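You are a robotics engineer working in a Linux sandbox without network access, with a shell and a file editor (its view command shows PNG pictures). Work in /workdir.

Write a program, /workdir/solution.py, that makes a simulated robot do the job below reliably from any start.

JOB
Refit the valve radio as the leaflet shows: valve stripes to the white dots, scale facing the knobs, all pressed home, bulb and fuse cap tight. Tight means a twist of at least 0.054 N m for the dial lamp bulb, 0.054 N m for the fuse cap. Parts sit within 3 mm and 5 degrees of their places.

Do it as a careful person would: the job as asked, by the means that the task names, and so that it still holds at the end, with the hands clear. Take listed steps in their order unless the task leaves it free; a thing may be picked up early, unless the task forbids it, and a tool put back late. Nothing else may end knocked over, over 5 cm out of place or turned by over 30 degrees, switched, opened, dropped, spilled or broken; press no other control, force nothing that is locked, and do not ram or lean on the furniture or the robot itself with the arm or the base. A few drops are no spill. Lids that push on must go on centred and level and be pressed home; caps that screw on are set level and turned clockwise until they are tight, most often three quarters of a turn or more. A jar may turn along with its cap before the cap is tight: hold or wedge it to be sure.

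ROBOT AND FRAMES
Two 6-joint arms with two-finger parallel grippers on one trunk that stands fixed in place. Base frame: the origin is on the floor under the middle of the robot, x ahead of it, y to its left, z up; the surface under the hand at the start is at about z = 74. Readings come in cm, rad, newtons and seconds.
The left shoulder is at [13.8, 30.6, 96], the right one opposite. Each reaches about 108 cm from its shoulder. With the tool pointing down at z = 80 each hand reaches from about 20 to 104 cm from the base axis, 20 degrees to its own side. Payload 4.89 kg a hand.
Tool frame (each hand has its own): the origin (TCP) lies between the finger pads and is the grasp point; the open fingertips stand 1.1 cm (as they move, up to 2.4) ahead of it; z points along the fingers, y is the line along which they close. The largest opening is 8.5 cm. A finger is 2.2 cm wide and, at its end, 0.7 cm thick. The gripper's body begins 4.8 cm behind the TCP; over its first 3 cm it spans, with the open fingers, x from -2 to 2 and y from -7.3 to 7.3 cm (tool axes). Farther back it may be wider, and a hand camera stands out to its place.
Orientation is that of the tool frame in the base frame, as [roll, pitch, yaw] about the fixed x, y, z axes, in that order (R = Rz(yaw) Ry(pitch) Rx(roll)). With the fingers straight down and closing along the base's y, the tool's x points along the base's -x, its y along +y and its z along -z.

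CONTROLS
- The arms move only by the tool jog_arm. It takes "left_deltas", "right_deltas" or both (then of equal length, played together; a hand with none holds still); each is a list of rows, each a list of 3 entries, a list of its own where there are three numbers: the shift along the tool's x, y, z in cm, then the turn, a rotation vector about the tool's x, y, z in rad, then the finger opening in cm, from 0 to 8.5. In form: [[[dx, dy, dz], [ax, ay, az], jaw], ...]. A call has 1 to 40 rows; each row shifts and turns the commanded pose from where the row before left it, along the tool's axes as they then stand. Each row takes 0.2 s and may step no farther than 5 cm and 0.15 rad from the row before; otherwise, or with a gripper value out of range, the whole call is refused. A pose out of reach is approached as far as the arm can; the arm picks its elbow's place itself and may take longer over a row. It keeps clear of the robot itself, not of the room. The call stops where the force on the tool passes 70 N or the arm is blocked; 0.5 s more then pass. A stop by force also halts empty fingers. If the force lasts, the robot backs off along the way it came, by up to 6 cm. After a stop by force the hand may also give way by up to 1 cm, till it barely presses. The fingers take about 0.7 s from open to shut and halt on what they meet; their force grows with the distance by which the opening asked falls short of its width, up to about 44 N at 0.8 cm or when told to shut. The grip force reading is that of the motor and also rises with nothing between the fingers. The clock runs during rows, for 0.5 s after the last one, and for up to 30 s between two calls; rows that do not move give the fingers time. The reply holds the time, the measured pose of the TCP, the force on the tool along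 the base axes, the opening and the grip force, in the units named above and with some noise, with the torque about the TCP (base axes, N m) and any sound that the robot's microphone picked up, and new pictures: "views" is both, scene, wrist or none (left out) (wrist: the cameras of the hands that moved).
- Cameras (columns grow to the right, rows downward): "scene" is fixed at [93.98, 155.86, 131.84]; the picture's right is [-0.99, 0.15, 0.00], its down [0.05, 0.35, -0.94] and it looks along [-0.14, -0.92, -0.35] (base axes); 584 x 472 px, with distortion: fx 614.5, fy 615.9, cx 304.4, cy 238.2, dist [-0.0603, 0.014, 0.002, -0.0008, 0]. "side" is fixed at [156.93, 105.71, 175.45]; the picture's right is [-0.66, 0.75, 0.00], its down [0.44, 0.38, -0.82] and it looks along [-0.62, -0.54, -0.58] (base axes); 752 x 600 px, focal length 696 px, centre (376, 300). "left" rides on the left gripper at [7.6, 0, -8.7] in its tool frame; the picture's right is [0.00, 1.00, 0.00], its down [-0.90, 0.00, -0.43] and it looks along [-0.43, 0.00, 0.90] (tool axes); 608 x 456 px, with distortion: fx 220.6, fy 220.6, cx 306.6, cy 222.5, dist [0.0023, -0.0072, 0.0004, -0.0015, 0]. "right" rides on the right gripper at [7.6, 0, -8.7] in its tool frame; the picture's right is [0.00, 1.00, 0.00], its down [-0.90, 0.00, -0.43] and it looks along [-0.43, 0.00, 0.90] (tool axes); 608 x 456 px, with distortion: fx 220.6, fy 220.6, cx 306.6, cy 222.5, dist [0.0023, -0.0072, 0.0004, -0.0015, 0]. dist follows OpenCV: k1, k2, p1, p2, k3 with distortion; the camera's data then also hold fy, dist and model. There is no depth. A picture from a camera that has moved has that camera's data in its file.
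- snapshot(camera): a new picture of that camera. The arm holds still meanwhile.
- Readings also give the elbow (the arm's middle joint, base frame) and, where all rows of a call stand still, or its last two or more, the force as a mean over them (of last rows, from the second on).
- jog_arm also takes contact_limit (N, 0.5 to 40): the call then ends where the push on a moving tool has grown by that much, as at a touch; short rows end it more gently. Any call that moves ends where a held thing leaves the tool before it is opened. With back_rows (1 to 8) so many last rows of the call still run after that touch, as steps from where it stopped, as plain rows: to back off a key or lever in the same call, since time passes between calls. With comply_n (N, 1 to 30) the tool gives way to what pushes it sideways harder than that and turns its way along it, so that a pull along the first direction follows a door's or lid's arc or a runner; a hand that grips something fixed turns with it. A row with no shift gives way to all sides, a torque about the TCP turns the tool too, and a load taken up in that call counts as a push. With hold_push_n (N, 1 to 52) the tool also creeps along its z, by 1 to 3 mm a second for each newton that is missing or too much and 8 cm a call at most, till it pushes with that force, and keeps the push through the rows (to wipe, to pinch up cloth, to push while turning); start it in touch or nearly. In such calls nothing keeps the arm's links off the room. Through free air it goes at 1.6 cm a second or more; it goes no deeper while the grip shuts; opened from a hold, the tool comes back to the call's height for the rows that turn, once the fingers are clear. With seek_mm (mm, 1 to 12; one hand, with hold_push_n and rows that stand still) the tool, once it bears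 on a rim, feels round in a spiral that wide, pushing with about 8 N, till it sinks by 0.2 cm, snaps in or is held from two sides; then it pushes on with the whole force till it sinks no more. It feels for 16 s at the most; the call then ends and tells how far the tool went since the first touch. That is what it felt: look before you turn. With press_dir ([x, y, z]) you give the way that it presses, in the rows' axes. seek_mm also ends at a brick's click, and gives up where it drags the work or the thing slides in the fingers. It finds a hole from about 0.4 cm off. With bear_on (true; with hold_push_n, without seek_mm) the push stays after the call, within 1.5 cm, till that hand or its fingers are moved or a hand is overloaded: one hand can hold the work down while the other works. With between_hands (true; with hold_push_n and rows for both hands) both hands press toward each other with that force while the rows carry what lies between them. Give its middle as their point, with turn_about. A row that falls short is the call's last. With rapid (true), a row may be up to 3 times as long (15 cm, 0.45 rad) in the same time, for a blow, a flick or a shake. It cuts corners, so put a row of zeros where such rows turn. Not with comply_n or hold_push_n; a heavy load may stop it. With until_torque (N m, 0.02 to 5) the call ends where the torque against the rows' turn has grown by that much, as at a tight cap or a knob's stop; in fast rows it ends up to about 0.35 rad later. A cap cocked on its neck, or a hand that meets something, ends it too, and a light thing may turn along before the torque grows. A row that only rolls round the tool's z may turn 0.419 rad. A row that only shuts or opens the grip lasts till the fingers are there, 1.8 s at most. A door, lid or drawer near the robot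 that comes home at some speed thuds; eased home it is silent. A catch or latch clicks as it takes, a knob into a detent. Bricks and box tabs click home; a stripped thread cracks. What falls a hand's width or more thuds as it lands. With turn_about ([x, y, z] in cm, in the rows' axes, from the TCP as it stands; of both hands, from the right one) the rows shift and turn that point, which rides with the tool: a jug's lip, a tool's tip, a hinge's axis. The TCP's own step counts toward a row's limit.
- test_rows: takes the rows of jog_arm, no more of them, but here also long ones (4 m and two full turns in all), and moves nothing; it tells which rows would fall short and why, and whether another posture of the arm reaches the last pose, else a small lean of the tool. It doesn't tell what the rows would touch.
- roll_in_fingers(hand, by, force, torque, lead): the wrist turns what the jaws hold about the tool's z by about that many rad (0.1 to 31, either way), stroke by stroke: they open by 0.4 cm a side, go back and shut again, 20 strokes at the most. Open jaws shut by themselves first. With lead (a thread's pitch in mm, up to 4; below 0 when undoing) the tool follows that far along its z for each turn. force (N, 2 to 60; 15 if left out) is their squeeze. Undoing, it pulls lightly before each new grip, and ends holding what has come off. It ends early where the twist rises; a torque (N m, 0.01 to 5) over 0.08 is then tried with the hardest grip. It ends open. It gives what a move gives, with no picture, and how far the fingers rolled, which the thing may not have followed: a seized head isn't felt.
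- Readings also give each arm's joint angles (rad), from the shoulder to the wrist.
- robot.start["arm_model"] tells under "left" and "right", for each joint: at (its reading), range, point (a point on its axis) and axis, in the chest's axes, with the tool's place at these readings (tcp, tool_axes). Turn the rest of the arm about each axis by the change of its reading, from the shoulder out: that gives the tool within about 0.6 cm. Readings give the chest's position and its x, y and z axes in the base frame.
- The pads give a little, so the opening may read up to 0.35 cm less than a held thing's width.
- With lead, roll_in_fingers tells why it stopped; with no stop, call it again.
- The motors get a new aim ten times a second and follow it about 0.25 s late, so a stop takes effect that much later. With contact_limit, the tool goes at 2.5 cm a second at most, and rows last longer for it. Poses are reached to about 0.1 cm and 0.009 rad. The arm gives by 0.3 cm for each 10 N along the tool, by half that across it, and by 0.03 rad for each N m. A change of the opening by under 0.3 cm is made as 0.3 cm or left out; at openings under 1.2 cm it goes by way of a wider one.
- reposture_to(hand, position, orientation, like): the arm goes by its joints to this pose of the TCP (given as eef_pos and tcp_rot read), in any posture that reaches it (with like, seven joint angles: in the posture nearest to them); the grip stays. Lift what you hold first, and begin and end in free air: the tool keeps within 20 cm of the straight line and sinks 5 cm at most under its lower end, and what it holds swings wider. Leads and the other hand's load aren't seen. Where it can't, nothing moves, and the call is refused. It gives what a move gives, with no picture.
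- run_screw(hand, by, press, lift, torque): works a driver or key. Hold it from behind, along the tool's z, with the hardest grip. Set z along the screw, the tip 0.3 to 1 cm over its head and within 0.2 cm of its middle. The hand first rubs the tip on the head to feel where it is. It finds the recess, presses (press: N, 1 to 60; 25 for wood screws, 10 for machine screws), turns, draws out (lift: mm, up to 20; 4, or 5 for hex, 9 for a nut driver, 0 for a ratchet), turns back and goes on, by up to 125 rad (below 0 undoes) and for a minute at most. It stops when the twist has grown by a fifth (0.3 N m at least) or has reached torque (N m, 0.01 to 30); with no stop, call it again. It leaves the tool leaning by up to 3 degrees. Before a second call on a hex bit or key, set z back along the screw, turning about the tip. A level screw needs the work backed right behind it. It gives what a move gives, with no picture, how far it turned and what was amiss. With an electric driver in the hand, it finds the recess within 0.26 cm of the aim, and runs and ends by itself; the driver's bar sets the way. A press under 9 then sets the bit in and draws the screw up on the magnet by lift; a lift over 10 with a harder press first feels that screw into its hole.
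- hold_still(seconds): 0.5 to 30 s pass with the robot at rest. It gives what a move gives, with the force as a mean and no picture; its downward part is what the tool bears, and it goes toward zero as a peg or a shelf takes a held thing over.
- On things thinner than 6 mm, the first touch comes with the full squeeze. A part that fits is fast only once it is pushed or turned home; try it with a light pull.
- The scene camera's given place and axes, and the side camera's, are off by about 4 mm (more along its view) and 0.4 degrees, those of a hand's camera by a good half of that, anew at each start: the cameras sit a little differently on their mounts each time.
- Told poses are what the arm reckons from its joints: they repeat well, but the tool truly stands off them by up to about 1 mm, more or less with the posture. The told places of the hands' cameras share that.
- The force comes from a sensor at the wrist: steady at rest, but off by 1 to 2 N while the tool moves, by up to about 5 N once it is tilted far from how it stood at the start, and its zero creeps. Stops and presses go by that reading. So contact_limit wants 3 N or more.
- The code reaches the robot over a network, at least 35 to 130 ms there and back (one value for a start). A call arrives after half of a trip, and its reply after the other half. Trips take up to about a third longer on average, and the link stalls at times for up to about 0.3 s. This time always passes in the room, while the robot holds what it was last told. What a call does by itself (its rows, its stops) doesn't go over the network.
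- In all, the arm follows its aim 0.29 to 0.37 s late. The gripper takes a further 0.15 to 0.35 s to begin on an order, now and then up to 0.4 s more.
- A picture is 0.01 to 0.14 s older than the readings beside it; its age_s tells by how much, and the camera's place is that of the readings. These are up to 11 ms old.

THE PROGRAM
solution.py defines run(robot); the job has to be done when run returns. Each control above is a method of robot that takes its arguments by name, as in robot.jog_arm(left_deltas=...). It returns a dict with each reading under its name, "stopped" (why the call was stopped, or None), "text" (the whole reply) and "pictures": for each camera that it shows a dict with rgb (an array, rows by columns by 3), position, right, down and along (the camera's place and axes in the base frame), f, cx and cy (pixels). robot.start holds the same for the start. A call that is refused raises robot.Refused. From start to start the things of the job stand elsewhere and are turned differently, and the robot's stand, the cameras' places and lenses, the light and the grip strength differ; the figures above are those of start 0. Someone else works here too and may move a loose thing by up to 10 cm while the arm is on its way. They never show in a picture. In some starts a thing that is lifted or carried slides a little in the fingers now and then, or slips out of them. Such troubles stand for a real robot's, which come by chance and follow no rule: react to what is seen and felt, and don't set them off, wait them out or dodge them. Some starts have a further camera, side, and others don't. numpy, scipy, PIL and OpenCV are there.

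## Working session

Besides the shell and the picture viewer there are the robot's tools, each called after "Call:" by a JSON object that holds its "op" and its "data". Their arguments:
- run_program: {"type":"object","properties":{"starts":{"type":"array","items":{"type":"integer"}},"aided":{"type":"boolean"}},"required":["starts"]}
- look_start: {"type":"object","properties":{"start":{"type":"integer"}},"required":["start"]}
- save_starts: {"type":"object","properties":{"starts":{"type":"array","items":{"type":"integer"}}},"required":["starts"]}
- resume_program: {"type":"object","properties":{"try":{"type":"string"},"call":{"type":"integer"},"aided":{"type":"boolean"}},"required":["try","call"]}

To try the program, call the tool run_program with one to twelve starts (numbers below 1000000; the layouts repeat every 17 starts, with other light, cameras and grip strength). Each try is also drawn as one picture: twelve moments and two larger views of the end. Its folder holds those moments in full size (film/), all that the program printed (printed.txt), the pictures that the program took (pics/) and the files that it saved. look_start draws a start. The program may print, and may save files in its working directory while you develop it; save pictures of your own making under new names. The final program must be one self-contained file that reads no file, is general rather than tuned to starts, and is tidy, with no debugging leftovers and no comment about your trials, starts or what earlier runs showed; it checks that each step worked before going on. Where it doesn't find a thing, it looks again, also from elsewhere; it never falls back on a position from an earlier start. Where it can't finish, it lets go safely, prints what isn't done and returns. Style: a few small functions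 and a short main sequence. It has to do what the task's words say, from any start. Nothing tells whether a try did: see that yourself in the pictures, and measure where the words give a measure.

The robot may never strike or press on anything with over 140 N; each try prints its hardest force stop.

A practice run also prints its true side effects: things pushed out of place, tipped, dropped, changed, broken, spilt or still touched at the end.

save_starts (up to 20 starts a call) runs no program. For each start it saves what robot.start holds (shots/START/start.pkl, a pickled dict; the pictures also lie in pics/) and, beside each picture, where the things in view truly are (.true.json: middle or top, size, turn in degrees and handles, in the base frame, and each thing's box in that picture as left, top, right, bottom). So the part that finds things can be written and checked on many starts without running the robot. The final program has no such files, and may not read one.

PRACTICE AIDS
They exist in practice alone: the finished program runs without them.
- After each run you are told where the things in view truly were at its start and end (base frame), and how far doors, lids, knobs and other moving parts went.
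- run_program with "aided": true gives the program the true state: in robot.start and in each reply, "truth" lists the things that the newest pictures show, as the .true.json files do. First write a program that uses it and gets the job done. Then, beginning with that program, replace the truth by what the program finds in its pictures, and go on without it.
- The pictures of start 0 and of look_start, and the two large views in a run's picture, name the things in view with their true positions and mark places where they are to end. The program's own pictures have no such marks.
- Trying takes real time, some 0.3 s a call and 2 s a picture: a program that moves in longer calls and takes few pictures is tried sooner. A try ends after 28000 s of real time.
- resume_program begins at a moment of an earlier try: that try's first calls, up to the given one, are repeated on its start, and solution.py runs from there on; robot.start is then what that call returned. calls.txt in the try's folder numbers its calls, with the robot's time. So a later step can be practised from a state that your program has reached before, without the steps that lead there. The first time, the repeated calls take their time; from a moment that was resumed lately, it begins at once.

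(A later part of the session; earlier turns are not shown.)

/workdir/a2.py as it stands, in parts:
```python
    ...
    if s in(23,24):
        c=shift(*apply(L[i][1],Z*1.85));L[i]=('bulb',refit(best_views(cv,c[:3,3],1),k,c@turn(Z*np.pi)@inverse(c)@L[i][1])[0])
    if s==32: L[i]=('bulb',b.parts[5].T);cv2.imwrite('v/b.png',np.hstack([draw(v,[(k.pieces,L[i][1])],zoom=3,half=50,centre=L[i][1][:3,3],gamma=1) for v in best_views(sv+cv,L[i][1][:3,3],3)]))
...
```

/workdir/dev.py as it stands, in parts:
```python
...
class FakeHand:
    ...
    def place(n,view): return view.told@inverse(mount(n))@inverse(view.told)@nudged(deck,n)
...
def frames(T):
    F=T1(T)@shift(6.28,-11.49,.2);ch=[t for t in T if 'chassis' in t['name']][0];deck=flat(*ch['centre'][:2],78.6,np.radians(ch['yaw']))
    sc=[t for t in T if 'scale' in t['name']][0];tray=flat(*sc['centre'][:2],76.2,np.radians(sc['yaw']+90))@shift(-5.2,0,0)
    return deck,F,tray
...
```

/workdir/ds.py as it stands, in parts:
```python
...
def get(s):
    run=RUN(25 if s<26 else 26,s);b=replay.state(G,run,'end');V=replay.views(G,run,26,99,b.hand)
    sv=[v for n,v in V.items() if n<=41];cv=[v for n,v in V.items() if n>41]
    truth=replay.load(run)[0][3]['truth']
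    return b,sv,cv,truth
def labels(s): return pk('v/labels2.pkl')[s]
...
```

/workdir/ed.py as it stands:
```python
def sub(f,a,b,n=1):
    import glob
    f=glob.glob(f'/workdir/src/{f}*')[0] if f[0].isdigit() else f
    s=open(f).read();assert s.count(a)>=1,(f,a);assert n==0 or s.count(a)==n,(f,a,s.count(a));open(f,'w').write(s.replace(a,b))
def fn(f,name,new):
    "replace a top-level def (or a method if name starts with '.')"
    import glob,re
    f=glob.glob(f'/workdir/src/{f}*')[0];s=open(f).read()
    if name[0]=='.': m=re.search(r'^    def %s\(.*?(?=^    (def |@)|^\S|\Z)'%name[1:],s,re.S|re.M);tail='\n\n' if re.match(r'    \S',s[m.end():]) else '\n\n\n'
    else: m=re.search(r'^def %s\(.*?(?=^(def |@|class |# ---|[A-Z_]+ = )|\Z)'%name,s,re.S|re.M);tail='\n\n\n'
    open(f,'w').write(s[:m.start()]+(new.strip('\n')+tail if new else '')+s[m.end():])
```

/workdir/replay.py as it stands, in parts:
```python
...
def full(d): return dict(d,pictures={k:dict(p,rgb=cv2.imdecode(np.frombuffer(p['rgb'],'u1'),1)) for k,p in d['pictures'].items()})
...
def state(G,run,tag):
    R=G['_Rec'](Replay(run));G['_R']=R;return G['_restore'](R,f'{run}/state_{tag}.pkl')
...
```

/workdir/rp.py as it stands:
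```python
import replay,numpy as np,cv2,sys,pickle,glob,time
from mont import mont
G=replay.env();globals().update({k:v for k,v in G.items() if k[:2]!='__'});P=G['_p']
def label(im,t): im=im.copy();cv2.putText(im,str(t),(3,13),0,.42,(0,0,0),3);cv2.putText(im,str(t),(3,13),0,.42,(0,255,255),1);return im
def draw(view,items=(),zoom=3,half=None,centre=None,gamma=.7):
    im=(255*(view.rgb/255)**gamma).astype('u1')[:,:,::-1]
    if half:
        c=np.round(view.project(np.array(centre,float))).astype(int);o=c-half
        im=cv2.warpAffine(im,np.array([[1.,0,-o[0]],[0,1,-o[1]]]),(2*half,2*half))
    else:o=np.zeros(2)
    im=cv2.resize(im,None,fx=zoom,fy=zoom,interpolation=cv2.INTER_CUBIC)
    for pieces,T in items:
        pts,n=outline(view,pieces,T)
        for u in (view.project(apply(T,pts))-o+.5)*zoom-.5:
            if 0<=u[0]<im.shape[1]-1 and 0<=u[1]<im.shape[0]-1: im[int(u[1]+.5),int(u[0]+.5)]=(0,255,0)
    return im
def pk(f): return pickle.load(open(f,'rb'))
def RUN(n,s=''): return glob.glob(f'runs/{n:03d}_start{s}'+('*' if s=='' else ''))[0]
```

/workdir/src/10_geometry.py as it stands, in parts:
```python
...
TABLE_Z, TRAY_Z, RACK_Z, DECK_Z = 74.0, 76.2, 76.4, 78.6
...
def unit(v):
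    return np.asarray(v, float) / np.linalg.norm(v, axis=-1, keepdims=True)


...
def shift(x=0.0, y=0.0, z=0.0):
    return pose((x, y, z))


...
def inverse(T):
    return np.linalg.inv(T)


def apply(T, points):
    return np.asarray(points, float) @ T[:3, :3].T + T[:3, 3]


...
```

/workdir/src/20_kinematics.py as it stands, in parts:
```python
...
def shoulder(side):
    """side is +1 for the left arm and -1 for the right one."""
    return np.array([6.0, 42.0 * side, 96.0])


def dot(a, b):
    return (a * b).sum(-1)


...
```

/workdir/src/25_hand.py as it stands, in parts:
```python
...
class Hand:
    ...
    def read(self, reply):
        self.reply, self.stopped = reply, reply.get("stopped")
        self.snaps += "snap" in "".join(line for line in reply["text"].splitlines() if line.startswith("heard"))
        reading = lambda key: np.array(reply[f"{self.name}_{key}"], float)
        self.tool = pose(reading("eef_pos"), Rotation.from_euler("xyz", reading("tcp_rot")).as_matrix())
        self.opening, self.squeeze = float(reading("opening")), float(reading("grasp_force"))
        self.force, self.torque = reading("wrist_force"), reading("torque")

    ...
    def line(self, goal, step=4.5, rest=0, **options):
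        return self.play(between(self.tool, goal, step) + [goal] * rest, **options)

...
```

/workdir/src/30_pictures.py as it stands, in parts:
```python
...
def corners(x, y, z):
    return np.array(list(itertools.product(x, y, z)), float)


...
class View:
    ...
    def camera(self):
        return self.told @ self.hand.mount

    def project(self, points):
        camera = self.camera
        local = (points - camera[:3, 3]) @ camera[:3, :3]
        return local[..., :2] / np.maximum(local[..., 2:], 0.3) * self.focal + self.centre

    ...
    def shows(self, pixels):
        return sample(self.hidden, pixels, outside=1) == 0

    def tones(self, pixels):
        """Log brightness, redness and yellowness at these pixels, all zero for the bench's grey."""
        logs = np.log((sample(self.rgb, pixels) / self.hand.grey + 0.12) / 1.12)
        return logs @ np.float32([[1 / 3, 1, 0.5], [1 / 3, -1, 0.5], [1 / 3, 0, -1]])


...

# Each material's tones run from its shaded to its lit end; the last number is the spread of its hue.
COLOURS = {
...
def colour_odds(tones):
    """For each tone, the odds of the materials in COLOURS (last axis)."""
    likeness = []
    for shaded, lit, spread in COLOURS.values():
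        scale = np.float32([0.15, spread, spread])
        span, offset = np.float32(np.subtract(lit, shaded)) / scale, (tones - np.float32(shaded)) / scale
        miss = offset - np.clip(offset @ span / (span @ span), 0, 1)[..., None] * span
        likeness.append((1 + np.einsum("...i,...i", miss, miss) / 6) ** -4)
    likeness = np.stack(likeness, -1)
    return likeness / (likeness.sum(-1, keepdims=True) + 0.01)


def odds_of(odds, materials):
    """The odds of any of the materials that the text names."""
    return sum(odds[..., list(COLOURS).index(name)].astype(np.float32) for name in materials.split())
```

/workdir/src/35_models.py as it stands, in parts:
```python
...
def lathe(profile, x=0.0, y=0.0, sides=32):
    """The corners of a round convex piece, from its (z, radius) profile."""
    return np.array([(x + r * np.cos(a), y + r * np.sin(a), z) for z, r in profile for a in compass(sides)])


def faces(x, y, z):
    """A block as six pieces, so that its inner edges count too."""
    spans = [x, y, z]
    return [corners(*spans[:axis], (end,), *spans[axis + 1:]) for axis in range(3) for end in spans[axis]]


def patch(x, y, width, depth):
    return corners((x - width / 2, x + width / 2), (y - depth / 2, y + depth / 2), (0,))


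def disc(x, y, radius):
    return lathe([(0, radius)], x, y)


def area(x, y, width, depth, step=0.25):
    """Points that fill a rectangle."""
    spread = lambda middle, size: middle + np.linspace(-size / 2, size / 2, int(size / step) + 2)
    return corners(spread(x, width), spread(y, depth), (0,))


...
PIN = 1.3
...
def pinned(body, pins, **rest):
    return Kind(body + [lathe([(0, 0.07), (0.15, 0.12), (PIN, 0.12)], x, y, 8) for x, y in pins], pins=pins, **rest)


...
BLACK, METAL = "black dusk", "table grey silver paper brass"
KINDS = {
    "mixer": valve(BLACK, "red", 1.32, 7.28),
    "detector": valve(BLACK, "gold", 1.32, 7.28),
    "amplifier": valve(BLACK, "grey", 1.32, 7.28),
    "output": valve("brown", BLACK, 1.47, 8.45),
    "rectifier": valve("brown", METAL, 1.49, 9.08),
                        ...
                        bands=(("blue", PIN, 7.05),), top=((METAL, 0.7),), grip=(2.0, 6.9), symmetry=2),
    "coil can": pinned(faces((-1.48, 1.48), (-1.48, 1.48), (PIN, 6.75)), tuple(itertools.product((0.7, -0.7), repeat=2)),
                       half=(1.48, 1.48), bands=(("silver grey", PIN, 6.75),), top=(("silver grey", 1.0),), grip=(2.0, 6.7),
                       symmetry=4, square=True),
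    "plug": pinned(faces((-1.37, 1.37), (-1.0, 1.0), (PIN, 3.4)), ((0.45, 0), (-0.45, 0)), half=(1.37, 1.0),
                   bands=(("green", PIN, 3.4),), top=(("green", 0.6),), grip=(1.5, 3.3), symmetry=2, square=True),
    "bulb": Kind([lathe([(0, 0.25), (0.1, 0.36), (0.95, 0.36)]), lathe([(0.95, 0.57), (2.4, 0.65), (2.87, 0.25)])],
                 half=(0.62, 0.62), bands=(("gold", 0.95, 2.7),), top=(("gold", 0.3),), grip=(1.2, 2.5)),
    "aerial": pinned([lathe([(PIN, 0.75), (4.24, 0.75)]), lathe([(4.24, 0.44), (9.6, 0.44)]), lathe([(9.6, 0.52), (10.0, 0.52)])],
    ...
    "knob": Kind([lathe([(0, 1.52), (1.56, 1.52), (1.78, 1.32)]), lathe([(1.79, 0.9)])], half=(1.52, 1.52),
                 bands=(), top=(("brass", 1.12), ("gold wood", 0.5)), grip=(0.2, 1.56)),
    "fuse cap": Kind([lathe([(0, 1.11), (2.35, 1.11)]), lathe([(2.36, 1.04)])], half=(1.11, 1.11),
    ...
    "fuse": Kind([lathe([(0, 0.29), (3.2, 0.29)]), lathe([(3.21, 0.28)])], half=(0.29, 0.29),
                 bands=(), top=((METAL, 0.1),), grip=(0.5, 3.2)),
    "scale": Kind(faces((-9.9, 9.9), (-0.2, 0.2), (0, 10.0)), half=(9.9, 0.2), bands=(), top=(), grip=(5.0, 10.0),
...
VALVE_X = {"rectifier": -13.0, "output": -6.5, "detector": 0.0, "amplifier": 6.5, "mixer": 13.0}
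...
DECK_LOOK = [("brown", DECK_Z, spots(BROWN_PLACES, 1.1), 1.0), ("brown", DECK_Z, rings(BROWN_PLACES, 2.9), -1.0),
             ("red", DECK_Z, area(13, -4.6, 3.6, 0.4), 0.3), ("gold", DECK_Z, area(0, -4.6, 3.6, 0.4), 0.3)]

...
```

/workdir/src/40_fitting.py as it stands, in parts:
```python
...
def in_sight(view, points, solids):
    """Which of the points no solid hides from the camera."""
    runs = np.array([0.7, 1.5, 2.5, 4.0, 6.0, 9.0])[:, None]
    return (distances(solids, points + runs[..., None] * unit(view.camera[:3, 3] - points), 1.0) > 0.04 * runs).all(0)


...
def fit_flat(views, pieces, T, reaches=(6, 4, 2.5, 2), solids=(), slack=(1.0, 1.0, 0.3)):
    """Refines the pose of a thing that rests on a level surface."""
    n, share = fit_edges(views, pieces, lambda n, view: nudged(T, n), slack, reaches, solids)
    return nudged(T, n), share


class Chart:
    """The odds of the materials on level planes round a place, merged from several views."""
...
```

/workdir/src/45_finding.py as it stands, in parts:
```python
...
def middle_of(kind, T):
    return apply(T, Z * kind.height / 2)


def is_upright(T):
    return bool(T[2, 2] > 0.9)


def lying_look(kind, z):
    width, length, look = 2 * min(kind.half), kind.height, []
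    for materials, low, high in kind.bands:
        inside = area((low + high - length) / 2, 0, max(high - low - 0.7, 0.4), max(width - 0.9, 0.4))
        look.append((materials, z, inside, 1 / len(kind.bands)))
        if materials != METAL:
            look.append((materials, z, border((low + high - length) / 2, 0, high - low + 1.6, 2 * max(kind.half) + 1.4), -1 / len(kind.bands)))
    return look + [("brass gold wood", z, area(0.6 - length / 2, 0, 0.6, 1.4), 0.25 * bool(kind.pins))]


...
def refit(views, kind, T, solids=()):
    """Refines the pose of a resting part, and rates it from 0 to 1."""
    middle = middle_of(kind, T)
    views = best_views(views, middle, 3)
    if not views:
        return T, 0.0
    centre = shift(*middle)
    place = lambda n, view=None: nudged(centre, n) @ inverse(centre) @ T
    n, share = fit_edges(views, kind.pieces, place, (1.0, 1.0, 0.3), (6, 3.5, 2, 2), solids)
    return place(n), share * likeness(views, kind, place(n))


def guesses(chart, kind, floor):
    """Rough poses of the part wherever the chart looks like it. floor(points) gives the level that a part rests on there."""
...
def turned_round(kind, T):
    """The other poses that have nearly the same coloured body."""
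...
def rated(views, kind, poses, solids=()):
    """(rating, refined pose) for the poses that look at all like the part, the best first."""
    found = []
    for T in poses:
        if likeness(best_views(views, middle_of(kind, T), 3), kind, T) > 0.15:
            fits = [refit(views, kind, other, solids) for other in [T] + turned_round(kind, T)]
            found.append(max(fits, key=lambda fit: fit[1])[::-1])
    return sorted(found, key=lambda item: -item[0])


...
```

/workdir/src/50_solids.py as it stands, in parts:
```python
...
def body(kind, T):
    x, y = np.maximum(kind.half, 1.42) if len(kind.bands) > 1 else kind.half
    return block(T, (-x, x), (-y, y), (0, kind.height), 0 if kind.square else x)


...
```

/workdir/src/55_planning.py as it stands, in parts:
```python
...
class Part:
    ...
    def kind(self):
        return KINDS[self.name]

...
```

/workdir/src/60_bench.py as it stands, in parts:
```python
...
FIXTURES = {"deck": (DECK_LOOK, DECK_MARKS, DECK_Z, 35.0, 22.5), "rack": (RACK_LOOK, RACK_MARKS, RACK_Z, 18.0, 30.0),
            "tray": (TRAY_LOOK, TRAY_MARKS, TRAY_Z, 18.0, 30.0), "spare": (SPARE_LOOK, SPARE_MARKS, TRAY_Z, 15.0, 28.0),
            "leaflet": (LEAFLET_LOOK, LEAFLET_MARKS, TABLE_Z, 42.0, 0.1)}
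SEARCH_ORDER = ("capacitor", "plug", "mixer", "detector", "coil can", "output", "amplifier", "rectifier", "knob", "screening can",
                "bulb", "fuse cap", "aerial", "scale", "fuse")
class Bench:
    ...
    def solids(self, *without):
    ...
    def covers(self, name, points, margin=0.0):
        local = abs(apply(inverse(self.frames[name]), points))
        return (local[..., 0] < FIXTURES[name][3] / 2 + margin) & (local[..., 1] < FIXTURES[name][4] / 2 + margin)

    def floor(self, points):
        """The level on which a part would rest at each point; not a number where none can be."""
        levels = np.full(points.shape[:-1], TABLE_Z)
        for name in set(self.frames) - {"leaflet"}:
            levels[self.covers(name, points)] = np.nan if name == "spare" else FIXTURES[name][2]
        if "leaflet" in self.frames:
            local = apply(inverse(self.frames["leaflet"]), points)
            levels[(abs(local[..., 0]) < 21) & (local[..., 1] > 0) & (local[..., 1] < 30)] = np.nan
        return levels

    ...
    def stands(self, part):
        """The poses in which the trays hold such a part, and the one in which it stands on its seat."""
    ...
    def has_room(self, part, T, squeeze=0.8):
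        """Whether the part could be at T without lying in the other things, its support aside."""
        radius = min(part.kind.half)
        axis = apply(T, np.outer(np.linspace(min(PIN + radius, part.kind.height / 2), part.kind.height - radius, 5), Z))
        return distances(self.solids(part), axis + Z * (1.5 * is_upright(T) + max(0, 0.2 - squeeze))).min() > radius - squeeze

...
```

View /workdir/v/a.png

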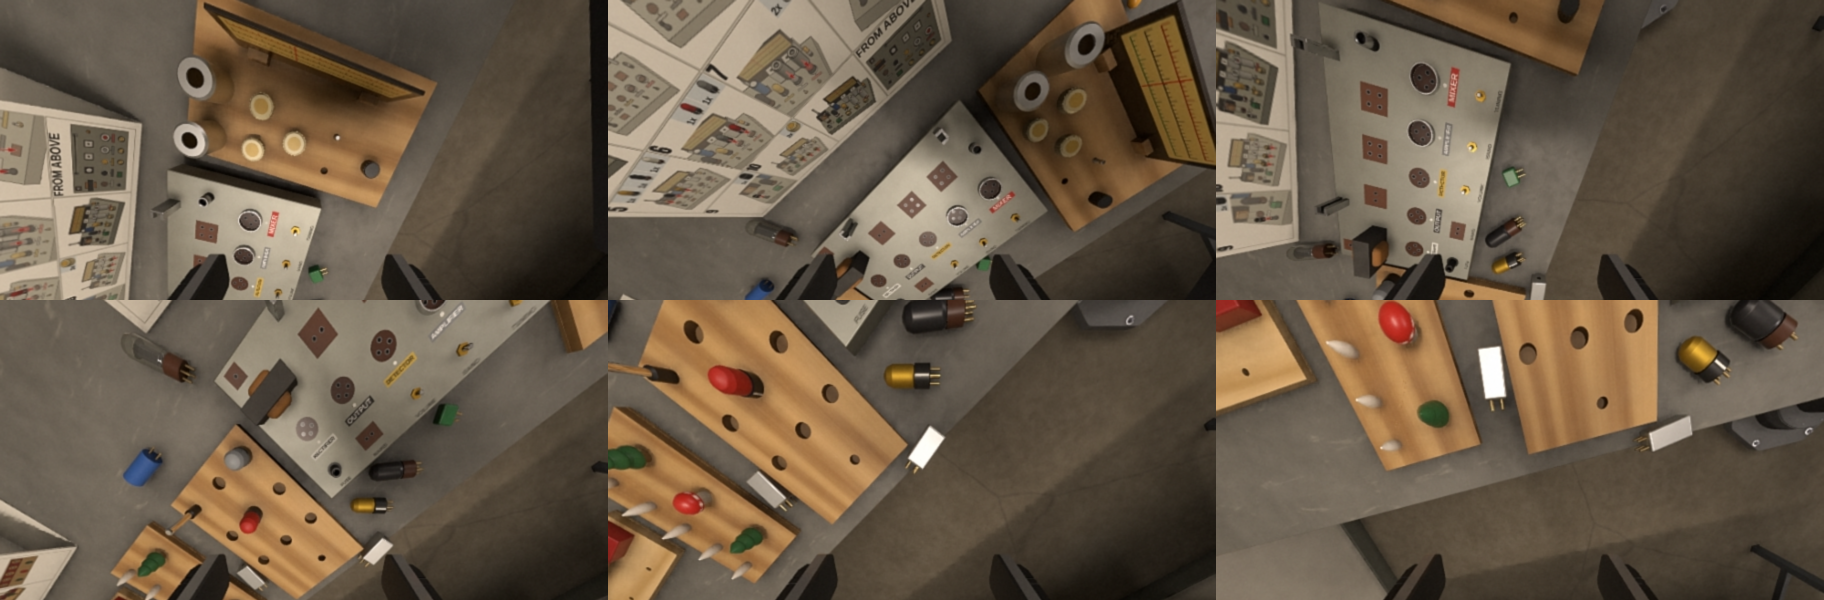

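```bash
cd /workdir && git init -q . 2>/dev/null; printf 'runs\nshots\nv\npics\nstart0\n*.pkl\n__pycache__\n' > .gitignore; git add -A >/dev/null 2>&1; git -c user.name=a -c user.email=a@b commit -qm "before finder overhaul"; python - <<'E'
from ed import *
import re
f='src/30_pictures.py';s=open(f).read()
a=s.index("# Each material's tones");b=s.index("def odds_of")
s=s[:a]+'''# For each material: the spreads of its redness and yellowness, and a line of its tones from shaded to lit.
COLOURS = {
    "table": ((0.016, 0.02), (-0.55, 0.0, 0.01), (0.15, 0.0, 0.0)),
    "paper": ((0.016, 0.02), (0.15, 0.012, 0.035), (0.6, 0.012, 0.035)),
    "wood": ((0.03, 0.04), (-0.6, 0.22, 0.42), (0.4, 0.18, 0.39)),
    "black": ((0.035, 0.045), (-1.7, 0.05, 0.08), (-0.6, 0.01, -0.02)),
    "dusk": ((0.045, 0.09), (-1.8, 0.22, 0.44), (-1.0, 0.18, 0.33)),
    "grey": ((0.016, 0.018), (-0.3, -0.023, -0.055), (0.25, -0.033, -0.072)),
    "silver": ((0.02, 0.025), (0.35, -0.016, -0.04), (0.7, -0.02, -0.065), (0.95, -0.055, -0.14)),
    "brass": ((0.02, 0.04), (-0.2, 0.07, 0.26), (0.6, 0.04, 0.15)),
    "ochre": ((0.025, 0.07), (-0.5, 0.17, 0.65), (0.3, 0.14, 0.58)),
    "brown": ((0.045, 0.06), (-1.05, 0.35, 0.58), (-0.8, 0.32, 0.34), (-0.15, 0.14, 0.08)),
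    "red": ((0.1, 0.09), (-0.9, 0.97, 0.61), (-0.45, 0.98, 0.57), (0.0, 0.65, 0.33)),
    "gold": ((0.03, 0.11), (-0.9, 0.21, 0.98), (0.3, 0.17, 0.93)),
    "amber": ((0.035, 0.2), (-0.5, 0.31, 1.0), (0.35, 0.26, 0.85)),
    "blue": ((0.06, 0.07), (-1.05, -0.04, -0.24), (-0.4, -0.38, -0.7), (0.2, -0.2, -0.45)),
    "green": ((0.08, 0.05), (-1.2, -0.32, 0.32), (-0.5, -0.5, 0.09), (0.3, -0.2, 0.0)),
}


def colour_odds(tones):
    """For each tone, the odds of the materials in COLOURS (last axis)."""
    likeness = []
    for spread, *line in COLOURS.values():
        scale, misses = np.float32([0.15, *spread]), []
        for start, end in zip(np.float32(line), np.float32(line[1:])):
            span, offset = (end - start) / scale, (tones - start) / scale
            miss = offset - np.clip(offset @ span / (span @ span), 0, 1)[..., None] * span
            misses.append(np.einsum("...i,...i", miss, miss))
        likeness.append((1 + np.min(misses, 0) / 6) ** -4)
    likeness = np.stack(likeness, -1)
    return likeness / (likeness.sum(-1, keepdims=True) + 0.01)


'''+s[b:]
open(f,'w').write(s)
sub('35','bands=(("gold", 0.95, 2.7),), top=(("gold", 0.3),)','bands=(("amber", 0.95, 2.7),), top=(("amber", 0.3),)')
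sub('35','("gold wood", 0.5)','("ochre wood", 0.5)')
sub('35','("gold", DECK_Z, area(0, -4.6','("gold amber ochre", DECK_Z, area(0, -4.6')
sub('35','"coil can": pinned(faces((-1.48, 1.48), (-1.48, 1.48), (PIN, 6.75)), tuple(itertools.product((0.7, -0.7), repeat=2)),','"coil can": pinned(faces((-1.48, 1.48), (-1.48, 1.48), (PIN, 6.75)), tuple(itertools.product((0.7, -0.7), repeat=2)),')
sub('45','"brass gold wood"','"brass ochre wood"')
fn('45','likeness','''
def likeness(views, kind, T, solids=()):
    """How much the pictures show the part's materials where it would be. A side that hardly shows counts little."""
    skins = [(materials, disc(0, 0, radius) + Z * (kind.height - 0.1), Z) for materials, radius in kind.top]
    for materials, low, high in kind.bands:
        normals = lathe([(0, 1)] * 4)
        skins.append((materials, normals * (*kind.half, 0) + Z * np.repeat(np.linspace(low + 0.4, high - 0.4, 4), 32)[:, None], normals))
    sums = np.full((len(skins), 2), 1e-6)
    for view in views:
        eye = apply(inverse(T), view.camera[:3, 3])
        for row, (materials, points, normals) in zip(sums, skins):
            pixels = view.project(apply(T, points))
            weights = (dot(unit(eye - points), normals) - 0.4).clip(0) * view.shows(pixels) / len(points)
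            weights *= in_sight(view, apply(T, points) + 0.2 * Z, solids)
            row += weights @ odds_of(colour_odds(view.tones(pixels)), materials), weights.sum()
    trust = (sums[:, 1] / len(views) / 0.05).clip(0, 1)
    return float(np.prod((0.03 + sums[:, 0] / sums[:, 1]) ** (trust / trust.sum())) * trust.max(initial=0)) if skins else 1.0
''')
fn('45','best_views','''
def best_views(views, point, count, solids=()):
    """The views that show the point nearest and most from above."""
    cube = point + 2 * corners(*[(-1, 1)] * 3)
    near = sorted(views, key=lambda view: np.linalg.norm((view.camera[:3, 3] - point) * [1.4, 1.4, 1]))
    showing = (view for view in near if view.shows(view.project(cube)).mean() > 0.6 and in_sight(view, point[None] + 0.7 * Z, solids))
    return list(itertools.islice(showing, count))
''')
sub('45','''    views = best_views(views, middle, 3)
    if not views:''','''    views = best_views(views, middle, 3, solids)
    if not views:''')
sub('45','return place(n), share * likeness(views, kind, place(n))','return place(n), share * likeness(views, kind, place(n), solids)')
E
cat > a4.py <<'E'
from ds import *
import collections
R=collections.defaultdict(list)
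for s in range(17,34):
    b,sv,cv,truth=get(s);L=labels(s)
    for p in b.parts: p.T=None
    for j,(name,T) in enumerate(L):
        if (s,name)==(32,'bulb'): continue
        k=KINDS[name];sol=b.solids()+[body(KINDS[n],U) for i,(n,U) in enumerate(L) if i!=j];m=middle_of(k,T);row=[]
        for vs in (sv,best_views(cv,m,1,sol)):
            T2,r=refit(vs,k,T,sol);bv=best_views(vs,m,3,sol);l=likeness(bv,k,T2,sol) if bv else 0
            row+=[r/max(l,1e-3),l]
        R[name,is_upright(T)].append([s]+row)
for key in sorted(R):
    d=np.array(R[key]);f=lambda c:' '.join('%.2f(%d)'%(d[i,c],d[i,0]) for i in np.argsort(d[:,c])[:2])+' med %.2f'%np.median(d[:,c])
    print('%-13s%d n%2d'%(key[0],key[1],len(d)),'| share',f(1),'| like',f(2),'|| share',f(3),'| like',f(4))
E
time python a4.py
```

```text
aerial       1 n17 | share 0.68(33) 0.72(18) med 0.82 | like 0.16(22) 0.18(19) med 0.24 || share 0.02(23) 0.02(33) med 0.02 | like 0.00(18) 0.00(23) med 0.00
amplifier    0 n15 | share 0.66(27) 0.67(29) med 0.77 | like 0.65(19) 0.66(20) med 0.74 || share 0.08(18) 0.66(22) med 0.73 | like 0.04(18) 0.67(33) med 0.79
amplifier    1 n 2 | share 0.86(26) 0.91(32) med 0.88 | like 0.68(26) 0.83(32) med 0.75 || share 0.91(26) 0.99(32) med 0.95 | like 0.69(32) 0.74(26) med 0.71
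bulb         0 n16 | share 0.00(20) 0.00(24) med 0.80 | like 0.00(20) 0.00(24) med 0.94 || share 0.69(20) 0.70(29) med 0.79 | like 0.73(30) 0.88(19) med 0.94
capacitor    0 n16 | share 0.77(17) 0.81(26) med 0.95 | like 0.30(24) 0.59(22) med 1.00 || share 0.78(21) 0.93(26) med 0.99 | like 0.96(21) 0.97(30) med 1.00
capacitor    1 n 1 | share 0.89(29) med 0.89 | like 0.98(29) med 0.98 || share 0.99(29) med 0.99 | like 0.99(29) med 0.99
coil can     0 n32 | share 0.60(22) 0.62(20) med 0.76 | like 0.16(22) 0.19(26) med 0.87 || share 0.39(21) 0.39(24) med 0.54 | like 0.83(24) 0.85(30) med 1.00
coil can     1 n 2 | share 0.61(19) 0.67(20) med 0.64 | like 0.41(20) 0.66(19) med 0.54 || share 0.55(20) 0.67(19) med 0.61 | like 0.15(19) 0.43(20) med 0.29
detector     0 n13 | share 0.65(27) 0.77(26) med 0.84 | like 0.60(33) 0.68(30) med 0.75 || share 0.79(28) 0.85(30) med 0.94 | like 0.71(31) 0.72(30) med 0.77
detector     1 n 4 | share 0.79(18) 0.89(21) med 0.90 | like 0.48(18) 0.70(25) med 0.71 || share 0.83(18) 0.89(29) med 0.93 | like 0.63(25) 0.63(29) med 0.69
fuse         1 n17 | share 0.67(29) 0.69(27) med 0.83 | like 0.21(29) 0.22(19) med 0.53 || share 0.71(27) 0.73(33) med 0.85 | like 0.11(33) 0.28(30) med 0.79
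fuse cap     1 n17 | share 0.82(33) 0.84(21) med 0.89 | like 0.88(18) 0.88(26) med 0.94 || share 0.81(30) 0.87(18) med 0.91 | like 0.93(22) 0.97(32) med 1.00
knob         1 n51 | share 0.76(21) 0.77(33) med 0.86 | like 0.87(33) 0.88(33) med 0.95 || share 0.68(29) 0.70(18) med 0.84 | like 0.10(20) 0.30(31) med 0.99
mixer        0 n15 | share 0.80(33) 0.83(26) med 0.91 | like 0.62(22) 0.68(23) med 0.82 || share 0.88(27) 0.89(22) med 0.94 | like 0.74(22) 0.74(30) med 0.81
mixer        1 n 2 | share 0.81(18) 0.95(32) med 0.88 | like 0.98(32) 0.99(18) med 0.99 || share 0.83(18) 0.93(32) med 0.88 | like 0.90(18) 1.02(32) med 0.96
output       0 n15 | share 0.70(26) 0.80(33) med 0.93 | like 0.81(20) 0.82(31) med 0.85 || share 0.81(30) 0.82(28) med 0.89 | like 0.81(20) 0.81(18) med 0.86
output       1 n 2 | share 0.78(27) 0.89(23) med 0.84 | like 0.78(23) 0.81(27) med 0.80 || share 0.66(27) 0.86(23) med 0.76 | like 0.65(27) 0.70(23) med 0.67
plug         0 n16 | share 0.62(33) 0.70(30) med 0.80 | like 0.87(17) 0.92(32) med 1.00 || share 0.70(17) 0.71(20) med 0.88 | like 0.98(31) 1.01(21) med 1.02
plug         1 n 1 | share 0.66(29) med 0.66 | like 0.95(29) med 0.95 || share 0.68(29) med 0.68 | like 1.01(29) med 1.01
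rectifier    0 n14 | share 0.63(27) 0.74(21) med 0.82 | like 0.77(25) 0.77(22) med 0.84 || share 0.67(33) 0.76(31) med 0.85 | like 0.54(20) 0.59(29) med 0.82
rectifier    1 n 3 | share 0.83(26) 0.88(19) med 0.88 | like 0.64(30) 0.67(26) med 0.67 || share 0.74(19) 0.87(30) med 0.87 | like 0.44(30) 0.75(26) med 0.75
scale        1 n17 | share 0.66(22) 0.71(26) med 0.82 | like 1.00(17) 1.00(18) med 1.00 || share 0.00(18) 0.00(19) med 0.70 | like 0.00(18) 1.00(17) med 1.00
screening can1 n34 | share 0.63(21) 0.65(33) med 0.77 | like 0.69(27) 0.71(30) med 0.91 || share 0.56(27) 0.57(33) med 0.79 | like 0.73(26) 0.85(22) med 0.97bash: git: command not found

real	0m22.223s
user	0m23.134s
sys	0m0.383s
```

```bash
cd /workdir && mkdir -p bak && cp -r src bak/src_a && python - <<'E'
from ed import *
fn('35','faces','''
def faces(x, y, z, bevel=0.0):
    """A block as six pieces, so that its inner edges count too."""
    spans = [(low + bevel, high - bevel) for low, high in (x, y, z)]
    return [corners(*spans[:axis], (end,), *spans[axis + 1:]) for axis in range(3) for end in (x, y, z)[axis]]
''')
E
cat > a5.py <<'E'
from ds import *
import dataclasses
D=[]
for s in range(17,34,2):
    b,sv,cv,truth=get(s);L=labels(s)
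    for p in b.parts: p.T=None
    for j,(name,T) in enumerate(L):
        if name in('coil can','plug'):
            sol=b.solids()+[body(KINDS[n],U) for i,(n,U) in enumerate(L) if i!=j];m=middle_of(KINDS[name],T)
            D.append((name,T,best_views(sv,m,3,sol),best_views(cv,m,1,sol),sol))
for name,hx,hy,top in (('coil can',1.48,1.48,6.75),('coil can',1.5,1.5,6.8),('plug',1.37,1.0,3.4),('plug',1.4,1.0,3.4)):
  for bev in (0,.08,.15,.22,.3):
    k=KINDS[name];pcs=faces((-hx,hx),(-hy,hy),(PIN,top),bev)+k.pieces[6:];r=[]
    for n,T,a,c,sol in D:
        if n==name: r.append([fit_flat(v,pcs,T,(3.5,2,2),sol)[1] for v in(a,c)])
    print(name,hx,bev,np.mean(r,0),np.min(r,0))
E
python a5.py
```

```text
coil can 1.48 0 [0.78 0.57] [0.65 0.45]
coil can 1.48 0.08 [0.84 0.79] [0.72 0.65]
coil can 1.48 0.15 [0.77 0.73] [0.62 0.62]
coil can 1.48 0.22 [0.63 0.55] [0.47 0.39]
coil can 1.48 0.3 [0.55 0.5 ] [0.4  0.32]
coil can 1.5 0 [0.71 0.53] [0.6  0.46]
coil can 1.5 0.08 [0.83 0.72] [0.7  0.61]
coil can 1.5 0.15 [0.8  0.71] [0.63 0.51]
coil can 1.5 0.22 [0.66 0.62] [0.51 0.51]
coil can 1.5 0.3 [0.57 0.5 ] [0.41 0.42]
plug 1.37 0 [0.77 0.82] [0.62 0.68]
plug 1.37 0.08 [0.83 0.84] [0.7  0.67]
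plug 1.37 0.15 [0.83 0.83] [0.7  0.66]
plug 1.37 0.22 [0.75 0.77] [0.62 0.6 ]
plug 1.37 0.3 [0.65 0.65] [0.56 0.47]
plug 1.4 0 [0.76 0.82] [0.63 0.67]
plug 1.4 0.08 [0.83 0.83] [0.68 0.76]
plug 1.4 0.15 [0.84 0.83] [0.7  0.66]
plug 1.4 0.22 [0.75 0.77] [0.6  0.62]
plug 1.4 0.3 [0.67 0.65] [0.57 0.5 ]
```

```bash
cd /workdir && python - <<'E'
from ed import *
sub('35','(-1.48, 1.48), (PIN, 6.75))','(-1.48, 1.48), (PIN, 6.75), 0.1)')
sub('35','(-1.0, 1.0), (PIN, 3.4))','(-1.0, 1.0), (PIN, 3.4), 0.1)')
sub('60','''        levels = np.full(points.shape[:-1], TABLE_Z)
''','''        levels = np.where(np.any([self.covers(name, points, 24) for name in ("deck", "rack", "tray")], 0), TABLE_Z, np.nan)
''')
sub('45','''        if likeness(best_views(views, middle_of(kind, T), 3), kind, T) > 0.15:''','''        if likeness(best_views(views, middle_of(kind, T), 3, solids), kind, T, solids) > 0.1:''')
sub('45','sums[:, 1] / len(views) / 0.05','sums[:, 1] / max(len(views), 1) / 0.05')
sub('45','** (trust / trust.sum())) * trust.max(initial=0)) if skins else 1.0','** (trust / trust.sum())) * trust.max()) if skins else 1.0')
E
cat > a6.py <<'E'
from ds import *
out={}
for s in map(int,sys.argv[2:]):
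    b,sv,cv,truth=get(s);L=labels(s)
    for p in b.parts: p.T=None
    sol=b.solids();chart=Chart(sv,b.frames['deck'][:3,3],60,1/3);C=[]
    for name in SEARCH_ORDER:
        p=[p for p in b.parts if p.name==name][0];k=p.kind
        for src,poses in (('stand',b.stands(p)),('guess',guesses(chart,k,b.floor))):
            for r,T in rated(sv,k,[T for T in poses if b.has_room(p,T,1.2)],sol):
                l=likeness(best_views(sv,middle_of(k,T),3,sol),k,T,sol)
                ok=any(n==name and np.linalg.norm(middle_of(k,T)-middle_of(k,U))<.5 and T[:3,2]@U[:3,2]>.97 for n,U in L)
                near=min(L,key=lambda e:np.linalg.norm(middle_of(k,T)-middle_of(KINDS[e[0]],e[1])))
                C.append((name,src,r/max(l,1e-3),l,ok,b.has_room(p,T),T,near[0],np.linalg.norm(middle_of(k,T)-middle_of(KINDS[near[0]],near[1]))))
    out[s]=C
pickle.dump(out,open(f'v/cand{sys.argv[1]}.pkl','wb'))
E
cat > a7.py <<'E'
from ds import *
C={**pk('v/cand0.pkl'),**pk('v/cand1.pkl')}
for name in SEARCH_ORDER:
    F=[];T_=[];miss=[]
    for s,c in C.items():
        c=[e for e in c if e[0]==name and e[5]]
        F+=[(e[2]**2*e[3],s,e) for e in c if not e[4]]
        for n,U in labels(s):
            if n==name:
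                t=[(e[2]**2*e[3],s,e) for e in c if e[4] and np.linalg.norm(e[6][:3,3]-U[:3,3])<1.5]
                if t: T_.append(max(t,key=lambda x:x[0]))
                else: miss.append(s)
    F.sort(key=lambda x:-x[0]);T_.sort(key=lambda x:x[0])
    print(name,'miss',miss,'true',*['%.2f(%d %.2f %.2f)'%(r,s,e[2],e[3]) for r,s,e in T_[:3]],'\n    false',*['%.2f(%d %.2f %.2f %s%s %s%.1f)'%(r,s,e[2],e[3],e[1][0],'U' if is_upright(e[6]) else 'L',e[7][:4],e[8]) for r,s,e in F[:5]])
E
time (OMP_NUM_THREADS=1 python a6.py 0 $(seq 17 25) & OMP_NUM_THREADS=1 python a6.py 1 $(seq 26 33); wait); python a7.py
```

```text
capacitor miss [22, 24] true 0.55(17 0.76 0.95) 0.64(26 0.80 1.01) 0.68(21 0.83 1.00) 
    false 0.63(24 0.79 1.01 gL capa1.3) 0.54(22 0.73 1.02 gL capa1.3) 0.52(22 0.72 1.02 gL capa1.3) 0.42(24 0.71 0.83 gL capa2.0) 0.41(19 0.78 0.68 gU rect0.4)
plug miss [] true 0.44(20 0.69 0.94) 0.48(22 0.69 0.99) 0.49(17 0.75 0.87) 
    false 0.40(26 0.64 0.98 gU plug1.1) 0.39(32 0.62 1.01 gL plug1.4) 0.36(32 0.61 0.96 gL plug0.5) 0.36(23 0.60 1.00 gL plug0.5) 0.33(29 0.58 0.99 gL plug0.9)
mixer miss [18] true 0.49(25 0.79 0.78) 0.52(29 0.85 0.73) 0.52(22 0.94 0.59) 
    false 0.12(31 0.46 0.57 gL mixe2.9) 0.09(22 0.42 0.54 gL mixe3.1) 0.09(33 0.36 0.69 gL mixe2.6) 0.05(17 0.59 0.15 gL dete0.4) 0.04(30 0.27 0.63 gL mixe2.8)
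detector miss [18] true 0.32(28 0.65 0.77) 0.36(19 0.71 0.73) 0.38(27 0.71 0.75) 
    false 0.11(23 0.44 0.57 gL dete2.8) 0.11(25 0.84 0.15 gL ampl0.1) 0.10(24 0.39 0.66 gL dete2.3) 0.06(20 0.46 0.28 gL dete2.9) 0.05(27 0.32 0.53 gL dete2.9)
coil can miss [18, 22, 24, 26, 27, 33] true 0.30(20 0.86 0.41) 0.41(29 0.70 0.86) 0.43(17 0.74 0.79) 
    false 0.41(27 0.68 0.89 gL coil1.3) 0.40(18 0.67 0.90 gL coil1.3) 0.31(33 0.60 0.88 gL coil1.4) 0.30(22 0.60 0.84 gL coil1.3) 0.22(26 0.51 0.83 gL coil1.4)
output miss [] true 0.29(26 0.65 0.68) 0.52(21 0.79 0.83) 0.52(27 0.80 0.81) 
    false 0.29(17 0.76 0.51 gL rect0.3) 0.28(32 0.79 0.46 gL rect0.3) 0.26(29 0.79 0.42 gL rect0.3) 0.23(28 0.70 0.47 gL rect0.2) 0.20(20 0.75 0.36 gL rect0.3)
amplifier miss [] true 0.34(33 0.70 0.70) 0.35(24 0.73 0.65) 0.35(27 0.66 0.80) 
    false 0.11(26 0.86 0.15 gL mixe0.1) 0.07(24 0.45 0.36 gL ampl2.7) 0.06(23 0.69 0.14 sU outp0.5) 0.06(29 0.36 0.49 gL ampl2.9) 0.06(18 0.38 0.41 gL outp2.7)
rectifier miss [23, 25, 27, 29] true 0.23(31 0.53 0.85) 0.27(33 0.55 0.89) 0.29(28 0.61 0.76) 
    false 0.28(19 0.74 0.50 gL outp0.2) 0.19(24 0.48 0.85 gL rect0.8) 0.19(23 0.49 0.79 gL rect0.7) 0.19(29 0.60 0.51 gL outp0.4) 0.16(27 0.45 0.82 gL rect0.6)
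knob miss [] true 0.54(33 0.77 0.92) 0.56(19 0.79 0.90) 0.57(33 0.81 0.87) 
    false 0.04(31 0.50 0.15 gU scal10.5) 0.04(17 0.37 0.26 gU scre7.0) 0.03(17 0.35 0.28 gU aeri3.6) 0.03(33 0.41 0.19 gU ampl24.2) 0.03(24 0.34 0.23 gU aeri3.7)
screening can miss [] true 0.34(27 0.71 0.69) 0.38(21 0.63 0.95) 0.41(33 0.65 0.95) 
    false 0.08(24 0.35 0.66 gU ampl2.2) 0.07(19 0.35 0.57 gU bulb12.0) 0.06(21 0.33 0.58 gU scre11.9) 0.06(31 0.38 0.39 gU outp2.8) 0.05(28 0.29 0.62 gU fuse20.7)
bulb miss [19, 20, 24, 25, 32] true 0.39(33 0.71 0.79) 0.51(23 0.75 0.91) 0.56(26 0.76 0.95) 
    false 0.46(28 0.78 0.75 gU bulb0.9) 0.26(19 0.56 0.85 gL bulb0.9) 0.21(30 0.61 0.56 gU scal4.9) 0.21(30 0.60 0.59 gU bulb1.1) 0.20(25 0.46 0.92 gL bulb0.4)
fuse cap miss [] true 0.65(33 0.85 0.90) 0.66(26 0.86 0.88) 0.69(30 0.87 0.91) 
    false 6.41(19 557.71 0.00 gL fuse22.4) 0.56(26 0.87 0.73 gL mixe1.6) 0.49(19 0.73 0.93 gL fuse16.1) 0.47(28 0.68 1.00 gL fuse24.6) 0.34(17 0.66 0.78 gL dete1.5)
aerial miss [] true 0.11(33 0.68 0.24) 0.12(18 0.72 0.22) 0.12(22 0.89 0.16) 
    false 0.21(17 0.49 0.89 gL rect1.1) 0.13(22 0.39 0.86 gL dete15.4) 0.13(27 0.38 0.92 gL outp3.2) 0.12(20 0.37 0.90 gL bulb12.3) 0.11(23 0.35 0.92 gL outp3.2)
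scale miss [] true 0.41(22 0.64 1.00) 0.51(26 0.71 1.00) 0.53(33 0.73 1.00) 
    false
fuse miss [] true 0.09(29 0.67 0.21) 0.14(19 0.80 0.22) 0.17(17 0.83 0.24) 
    false 0.62(22 0.81 0.94 gU scal17.0) 0.54(26 0.73 1.01 gU knob1.3) 0.54(24 0.73 1.01 gU knob1.6) 0.44(17 0.71 0.87 gU fuse23.2) 0.30(19 0.56 0.95 gU mixe1.0)
real	3m57.821s
user	7m28.285s
sys	0m0.646s
```

```bash
cd /workdir && cat > a8.py <<'E'
from ds import *
im=np.full((700,1500,3),255,'u1')
for s in range(17,34):
    b=replay.state(G,RUN(25 if s<26 else 26,s),'end');L=labels(s)
    for fr,o,names in (('rack',(370,350),'mixer detector amplifier output rectifier capacitor coil plug'),('tray',(1120,350),'bulb')):
        I=inverse(b.frames[fr]);px=lambda p:tuple((np.array(o)+apply(I,p)[:2]*(7,-7)).astype(int).tolist())
        for n,T in b.frames.items():
            c=apply(T,patch(0,0,*FIXTURES[n][3:]))[[0,1,3,2]];cv2.polylines(im,[np.array([px(p) for p in c])],True,(200,200,200) if n!=fr else (0,0,0))
        cv2.circle(im,px(shoulder(b.hand.side)*(1,1,0)+unit((b.frames[fr][:3,3]-shoulder(b.hand.side))*(1,1,0))*(np.linalg.norm((b.frames[fr][:3,3]-shoulder(b.hand.side))[:2])-45)),3,(0,160,0),-1)
        for n,T in L:
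            if n.split()[0] in names: cv2.line(im,px(T[:3,3]),px(apply(T,Z*KINDS[n].height)),(0,0,255),3)
cv2.imwrite('v/a.png',im)
E
python a8.py
```

```text
(no output)
```

View /workdir/v/a.png

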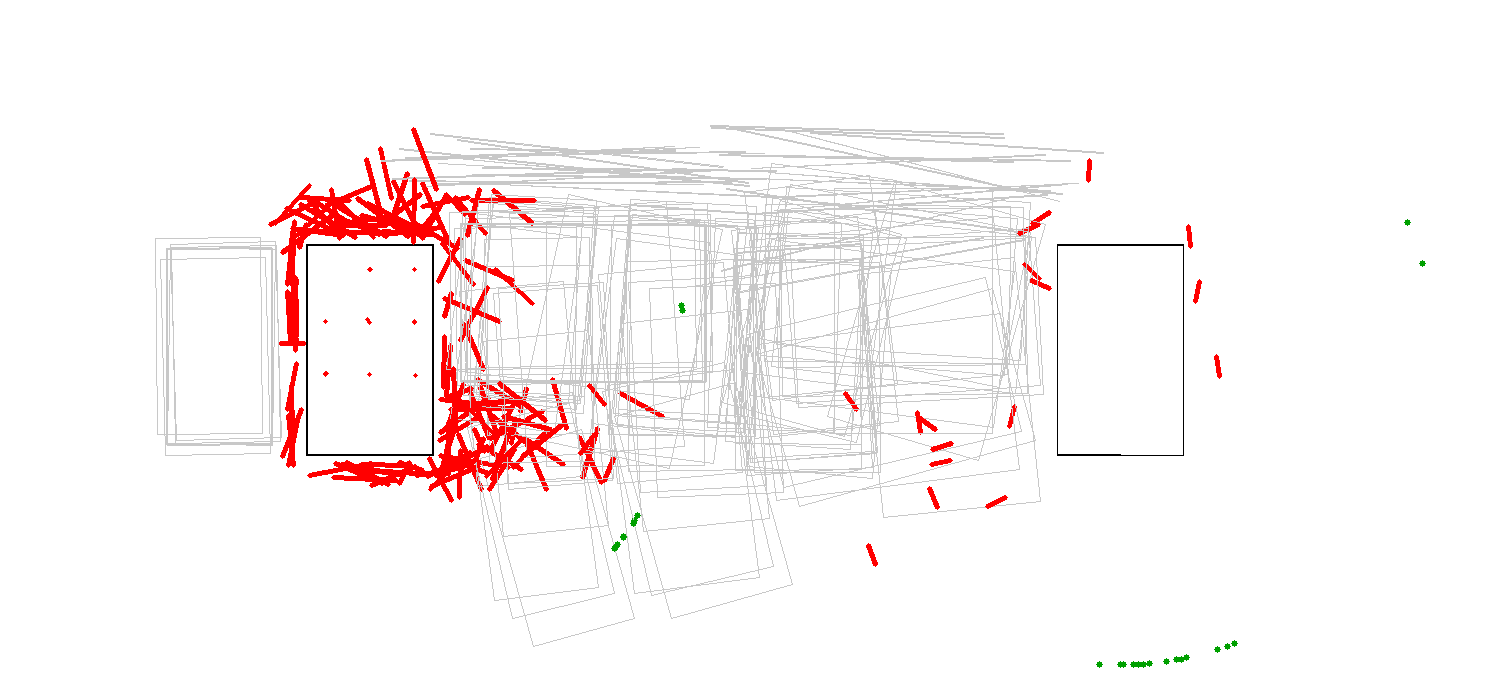

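```bash
cd /workdir && python - <<'E'
from ed import *
sub('45','** (trust / trust.sum())) * trust.max()) if skins else 1.0','** (trust / max(trust.sum(), 1))))')
sub('35','bands=(), top=((METAL, 0.1),), grip=(0.5, 3.2))','bands=(), top=(), grip=(0.5, 3.2))')
E
cat > a9.py <<'E'
from ds import *
import collections
R=collections.defaultdict(list)
def pinness(views,k,T):
    pts=apply(T,np.r_[corners(np.linspace(-.8,.8,9),np.linspace(-.8,.8,5),(.3,.6,.9))]);o=[]
    for v in views:
        t=v.tones(v.project(pts));o.append(np.percentile(t[:,2],85)-np.percentile(t[:,2],15))
    return np.mean(o)
for s in range(17,34):
    b,sv,cv,truth=get(s);L=labels(s)
    for p in b.parts: p.T=None
    for j,(name,T) in enumerate(L):
        if (s,name) in((32,'bulb'),(18,'amplifier')) or is_upright(T): continue
        k=KINDS[name];sol=b.solids()+[body(KINDS[n],U) for i,(n,U) in enumerate(L) if i!=j];m=middle_of(k,T);vs=best_views(cv,m,1,sol)
        T,r=refit(vs,k,T,sol);alts=[]
        for U in turned_round(k,T):
            U,q=refit(vs,k,U,sol)
            if U[:3,2]@T[:3,2]<.9: alts.append((q,'rev',pinness(vs,k,U)))
        if name=='plug':
            U,q=refit(vs,k,shift(*apply(T,Z*2.3)[:2],74),sol);alts+=[(refit(vs,k,V,sol)[1],'up',0) for V in [U]+turned_round(k,U)]
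        if name=='bulb': alts.append((refit(vs,k,shift(*apply(T,Z*2)[:2],74),sol)[1],'up',0))
        if len(k.bands)>1:
            for n2 in VALVE_X:
                if n2!=name: alts.append((refit(vs,KINDS[n2],T,sol)[1],n2,0))
        R[name].append((s,r,max(alts),pinness(vs,k,T)))
for n,d in R.items():
    print(n,'min true %.2f'%min(e[1] for e in d),'minpin %.2f'%min(e[3] for e in d),'worst margins',*['(%d %.2f/%.2f vs %.2f %s/%.2f)'%(e[0],e[1],e[3],*e[2]) for e in sorted(d,key=lambda e:e[1]-e[2][0])[:4]])
E
time python a9.py
```

```text
rectifier min true 0.46 minpin 0.13 worst margins (31 0.59/0.23 vs 0.39 rev/0.05) (17 0.66/0.27 vs 0.41 output/0.00) (29 0.49/0.26 vs 0.23 output/0.00) (20 0.46/0.26 vs 0.19 amplifier/0.00)
output min true 0.71 minpin 0.17 worst margins (18 0.72/0.23 vs 0.54 rectifier/0.00) (24 0.71/0.17 vs 0.43 rectifier/0.00) (32 0.80/0.24 vs 0.48 rectifier/0.00) (20 0.78/0.17 vs 0.39 rectifier/0.00)
detector min true 0.62 minpin 0.09 worst margins (30 0.62/0.21 vs 0.11 mixer/0.00) (33 0.65/0.14 vs 0.12 mixer/0.00) (28 0.66/0.35 vs 0.12 mixer/0.00) (27 0.67/0.09 vs 0.13 mixer/0.00)
amplifier min true 0.47 minpin 0.14 worst margins (33 0.47/0.18 vs 0.10 rectifier/0.00) (27 0.52/0.17 vs 0.11 rectifier/0.00) (22 0.52/0.31 vs 0.10 mixer/0.00) (30 0.52/0.17 vs 0.10 mixer/0.00)
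mixer min true 0.65 minpin 0.10 worst margins (22 0.65/0.12 vs 0.11 detector/0.00) (30 0.67/0.22 vs 0.12 detector/0.00) (27 0.68/0.16 vs 0.12 detector/0.00) (23 0.72/0.13 vs 0.13 detector/0.00)
coil can min true 0.52 minpin 0.12 worst margins (24 0.52/0.35 vs 0.46 rev/0.01) (19 0.74/0.26 vs 0.66 rev/0.07) (21 0.65/0.19 vs 0.56 rev/0.02) (26 0.98/0.27 vs 0.88 rev/0.50)
capacitor min true 0.74 minpin 0.15 worst margins (21 0.74/0.21 vs 0.72 rev/0.15) (26 0.94/0.19 vs 0.87 rev/0.46) (24 0.96/0.27 vs 0.84 rev/0.55) (32 0.98/0.26 vs 0.83 rev/0.53)
plug min true 0.67 minpin 0.11 worst margins (32 0.72/0.30 vs 0.88 up/0.00) (26 0.82/0.11 vs 0.92 up/0.00) (17 0.67/0.16 vs 0.73 up/0.00) (18 0.78/0.17 vs 0.84 up/0.00)
bulb min true 0.61 minpin 0.32 worst margins (28 0.74/0.49 vs 0.75 up/0.00) (26 0.73/0.42 vs 0.72 up/0.00) (29 0.69/0.47 vs 0.67 up/0.00) (17 0.72/0.54 vs 0.65 up/0.00)
real	0m17.101s
user	0m18.059s
sys	0m0.300s
```

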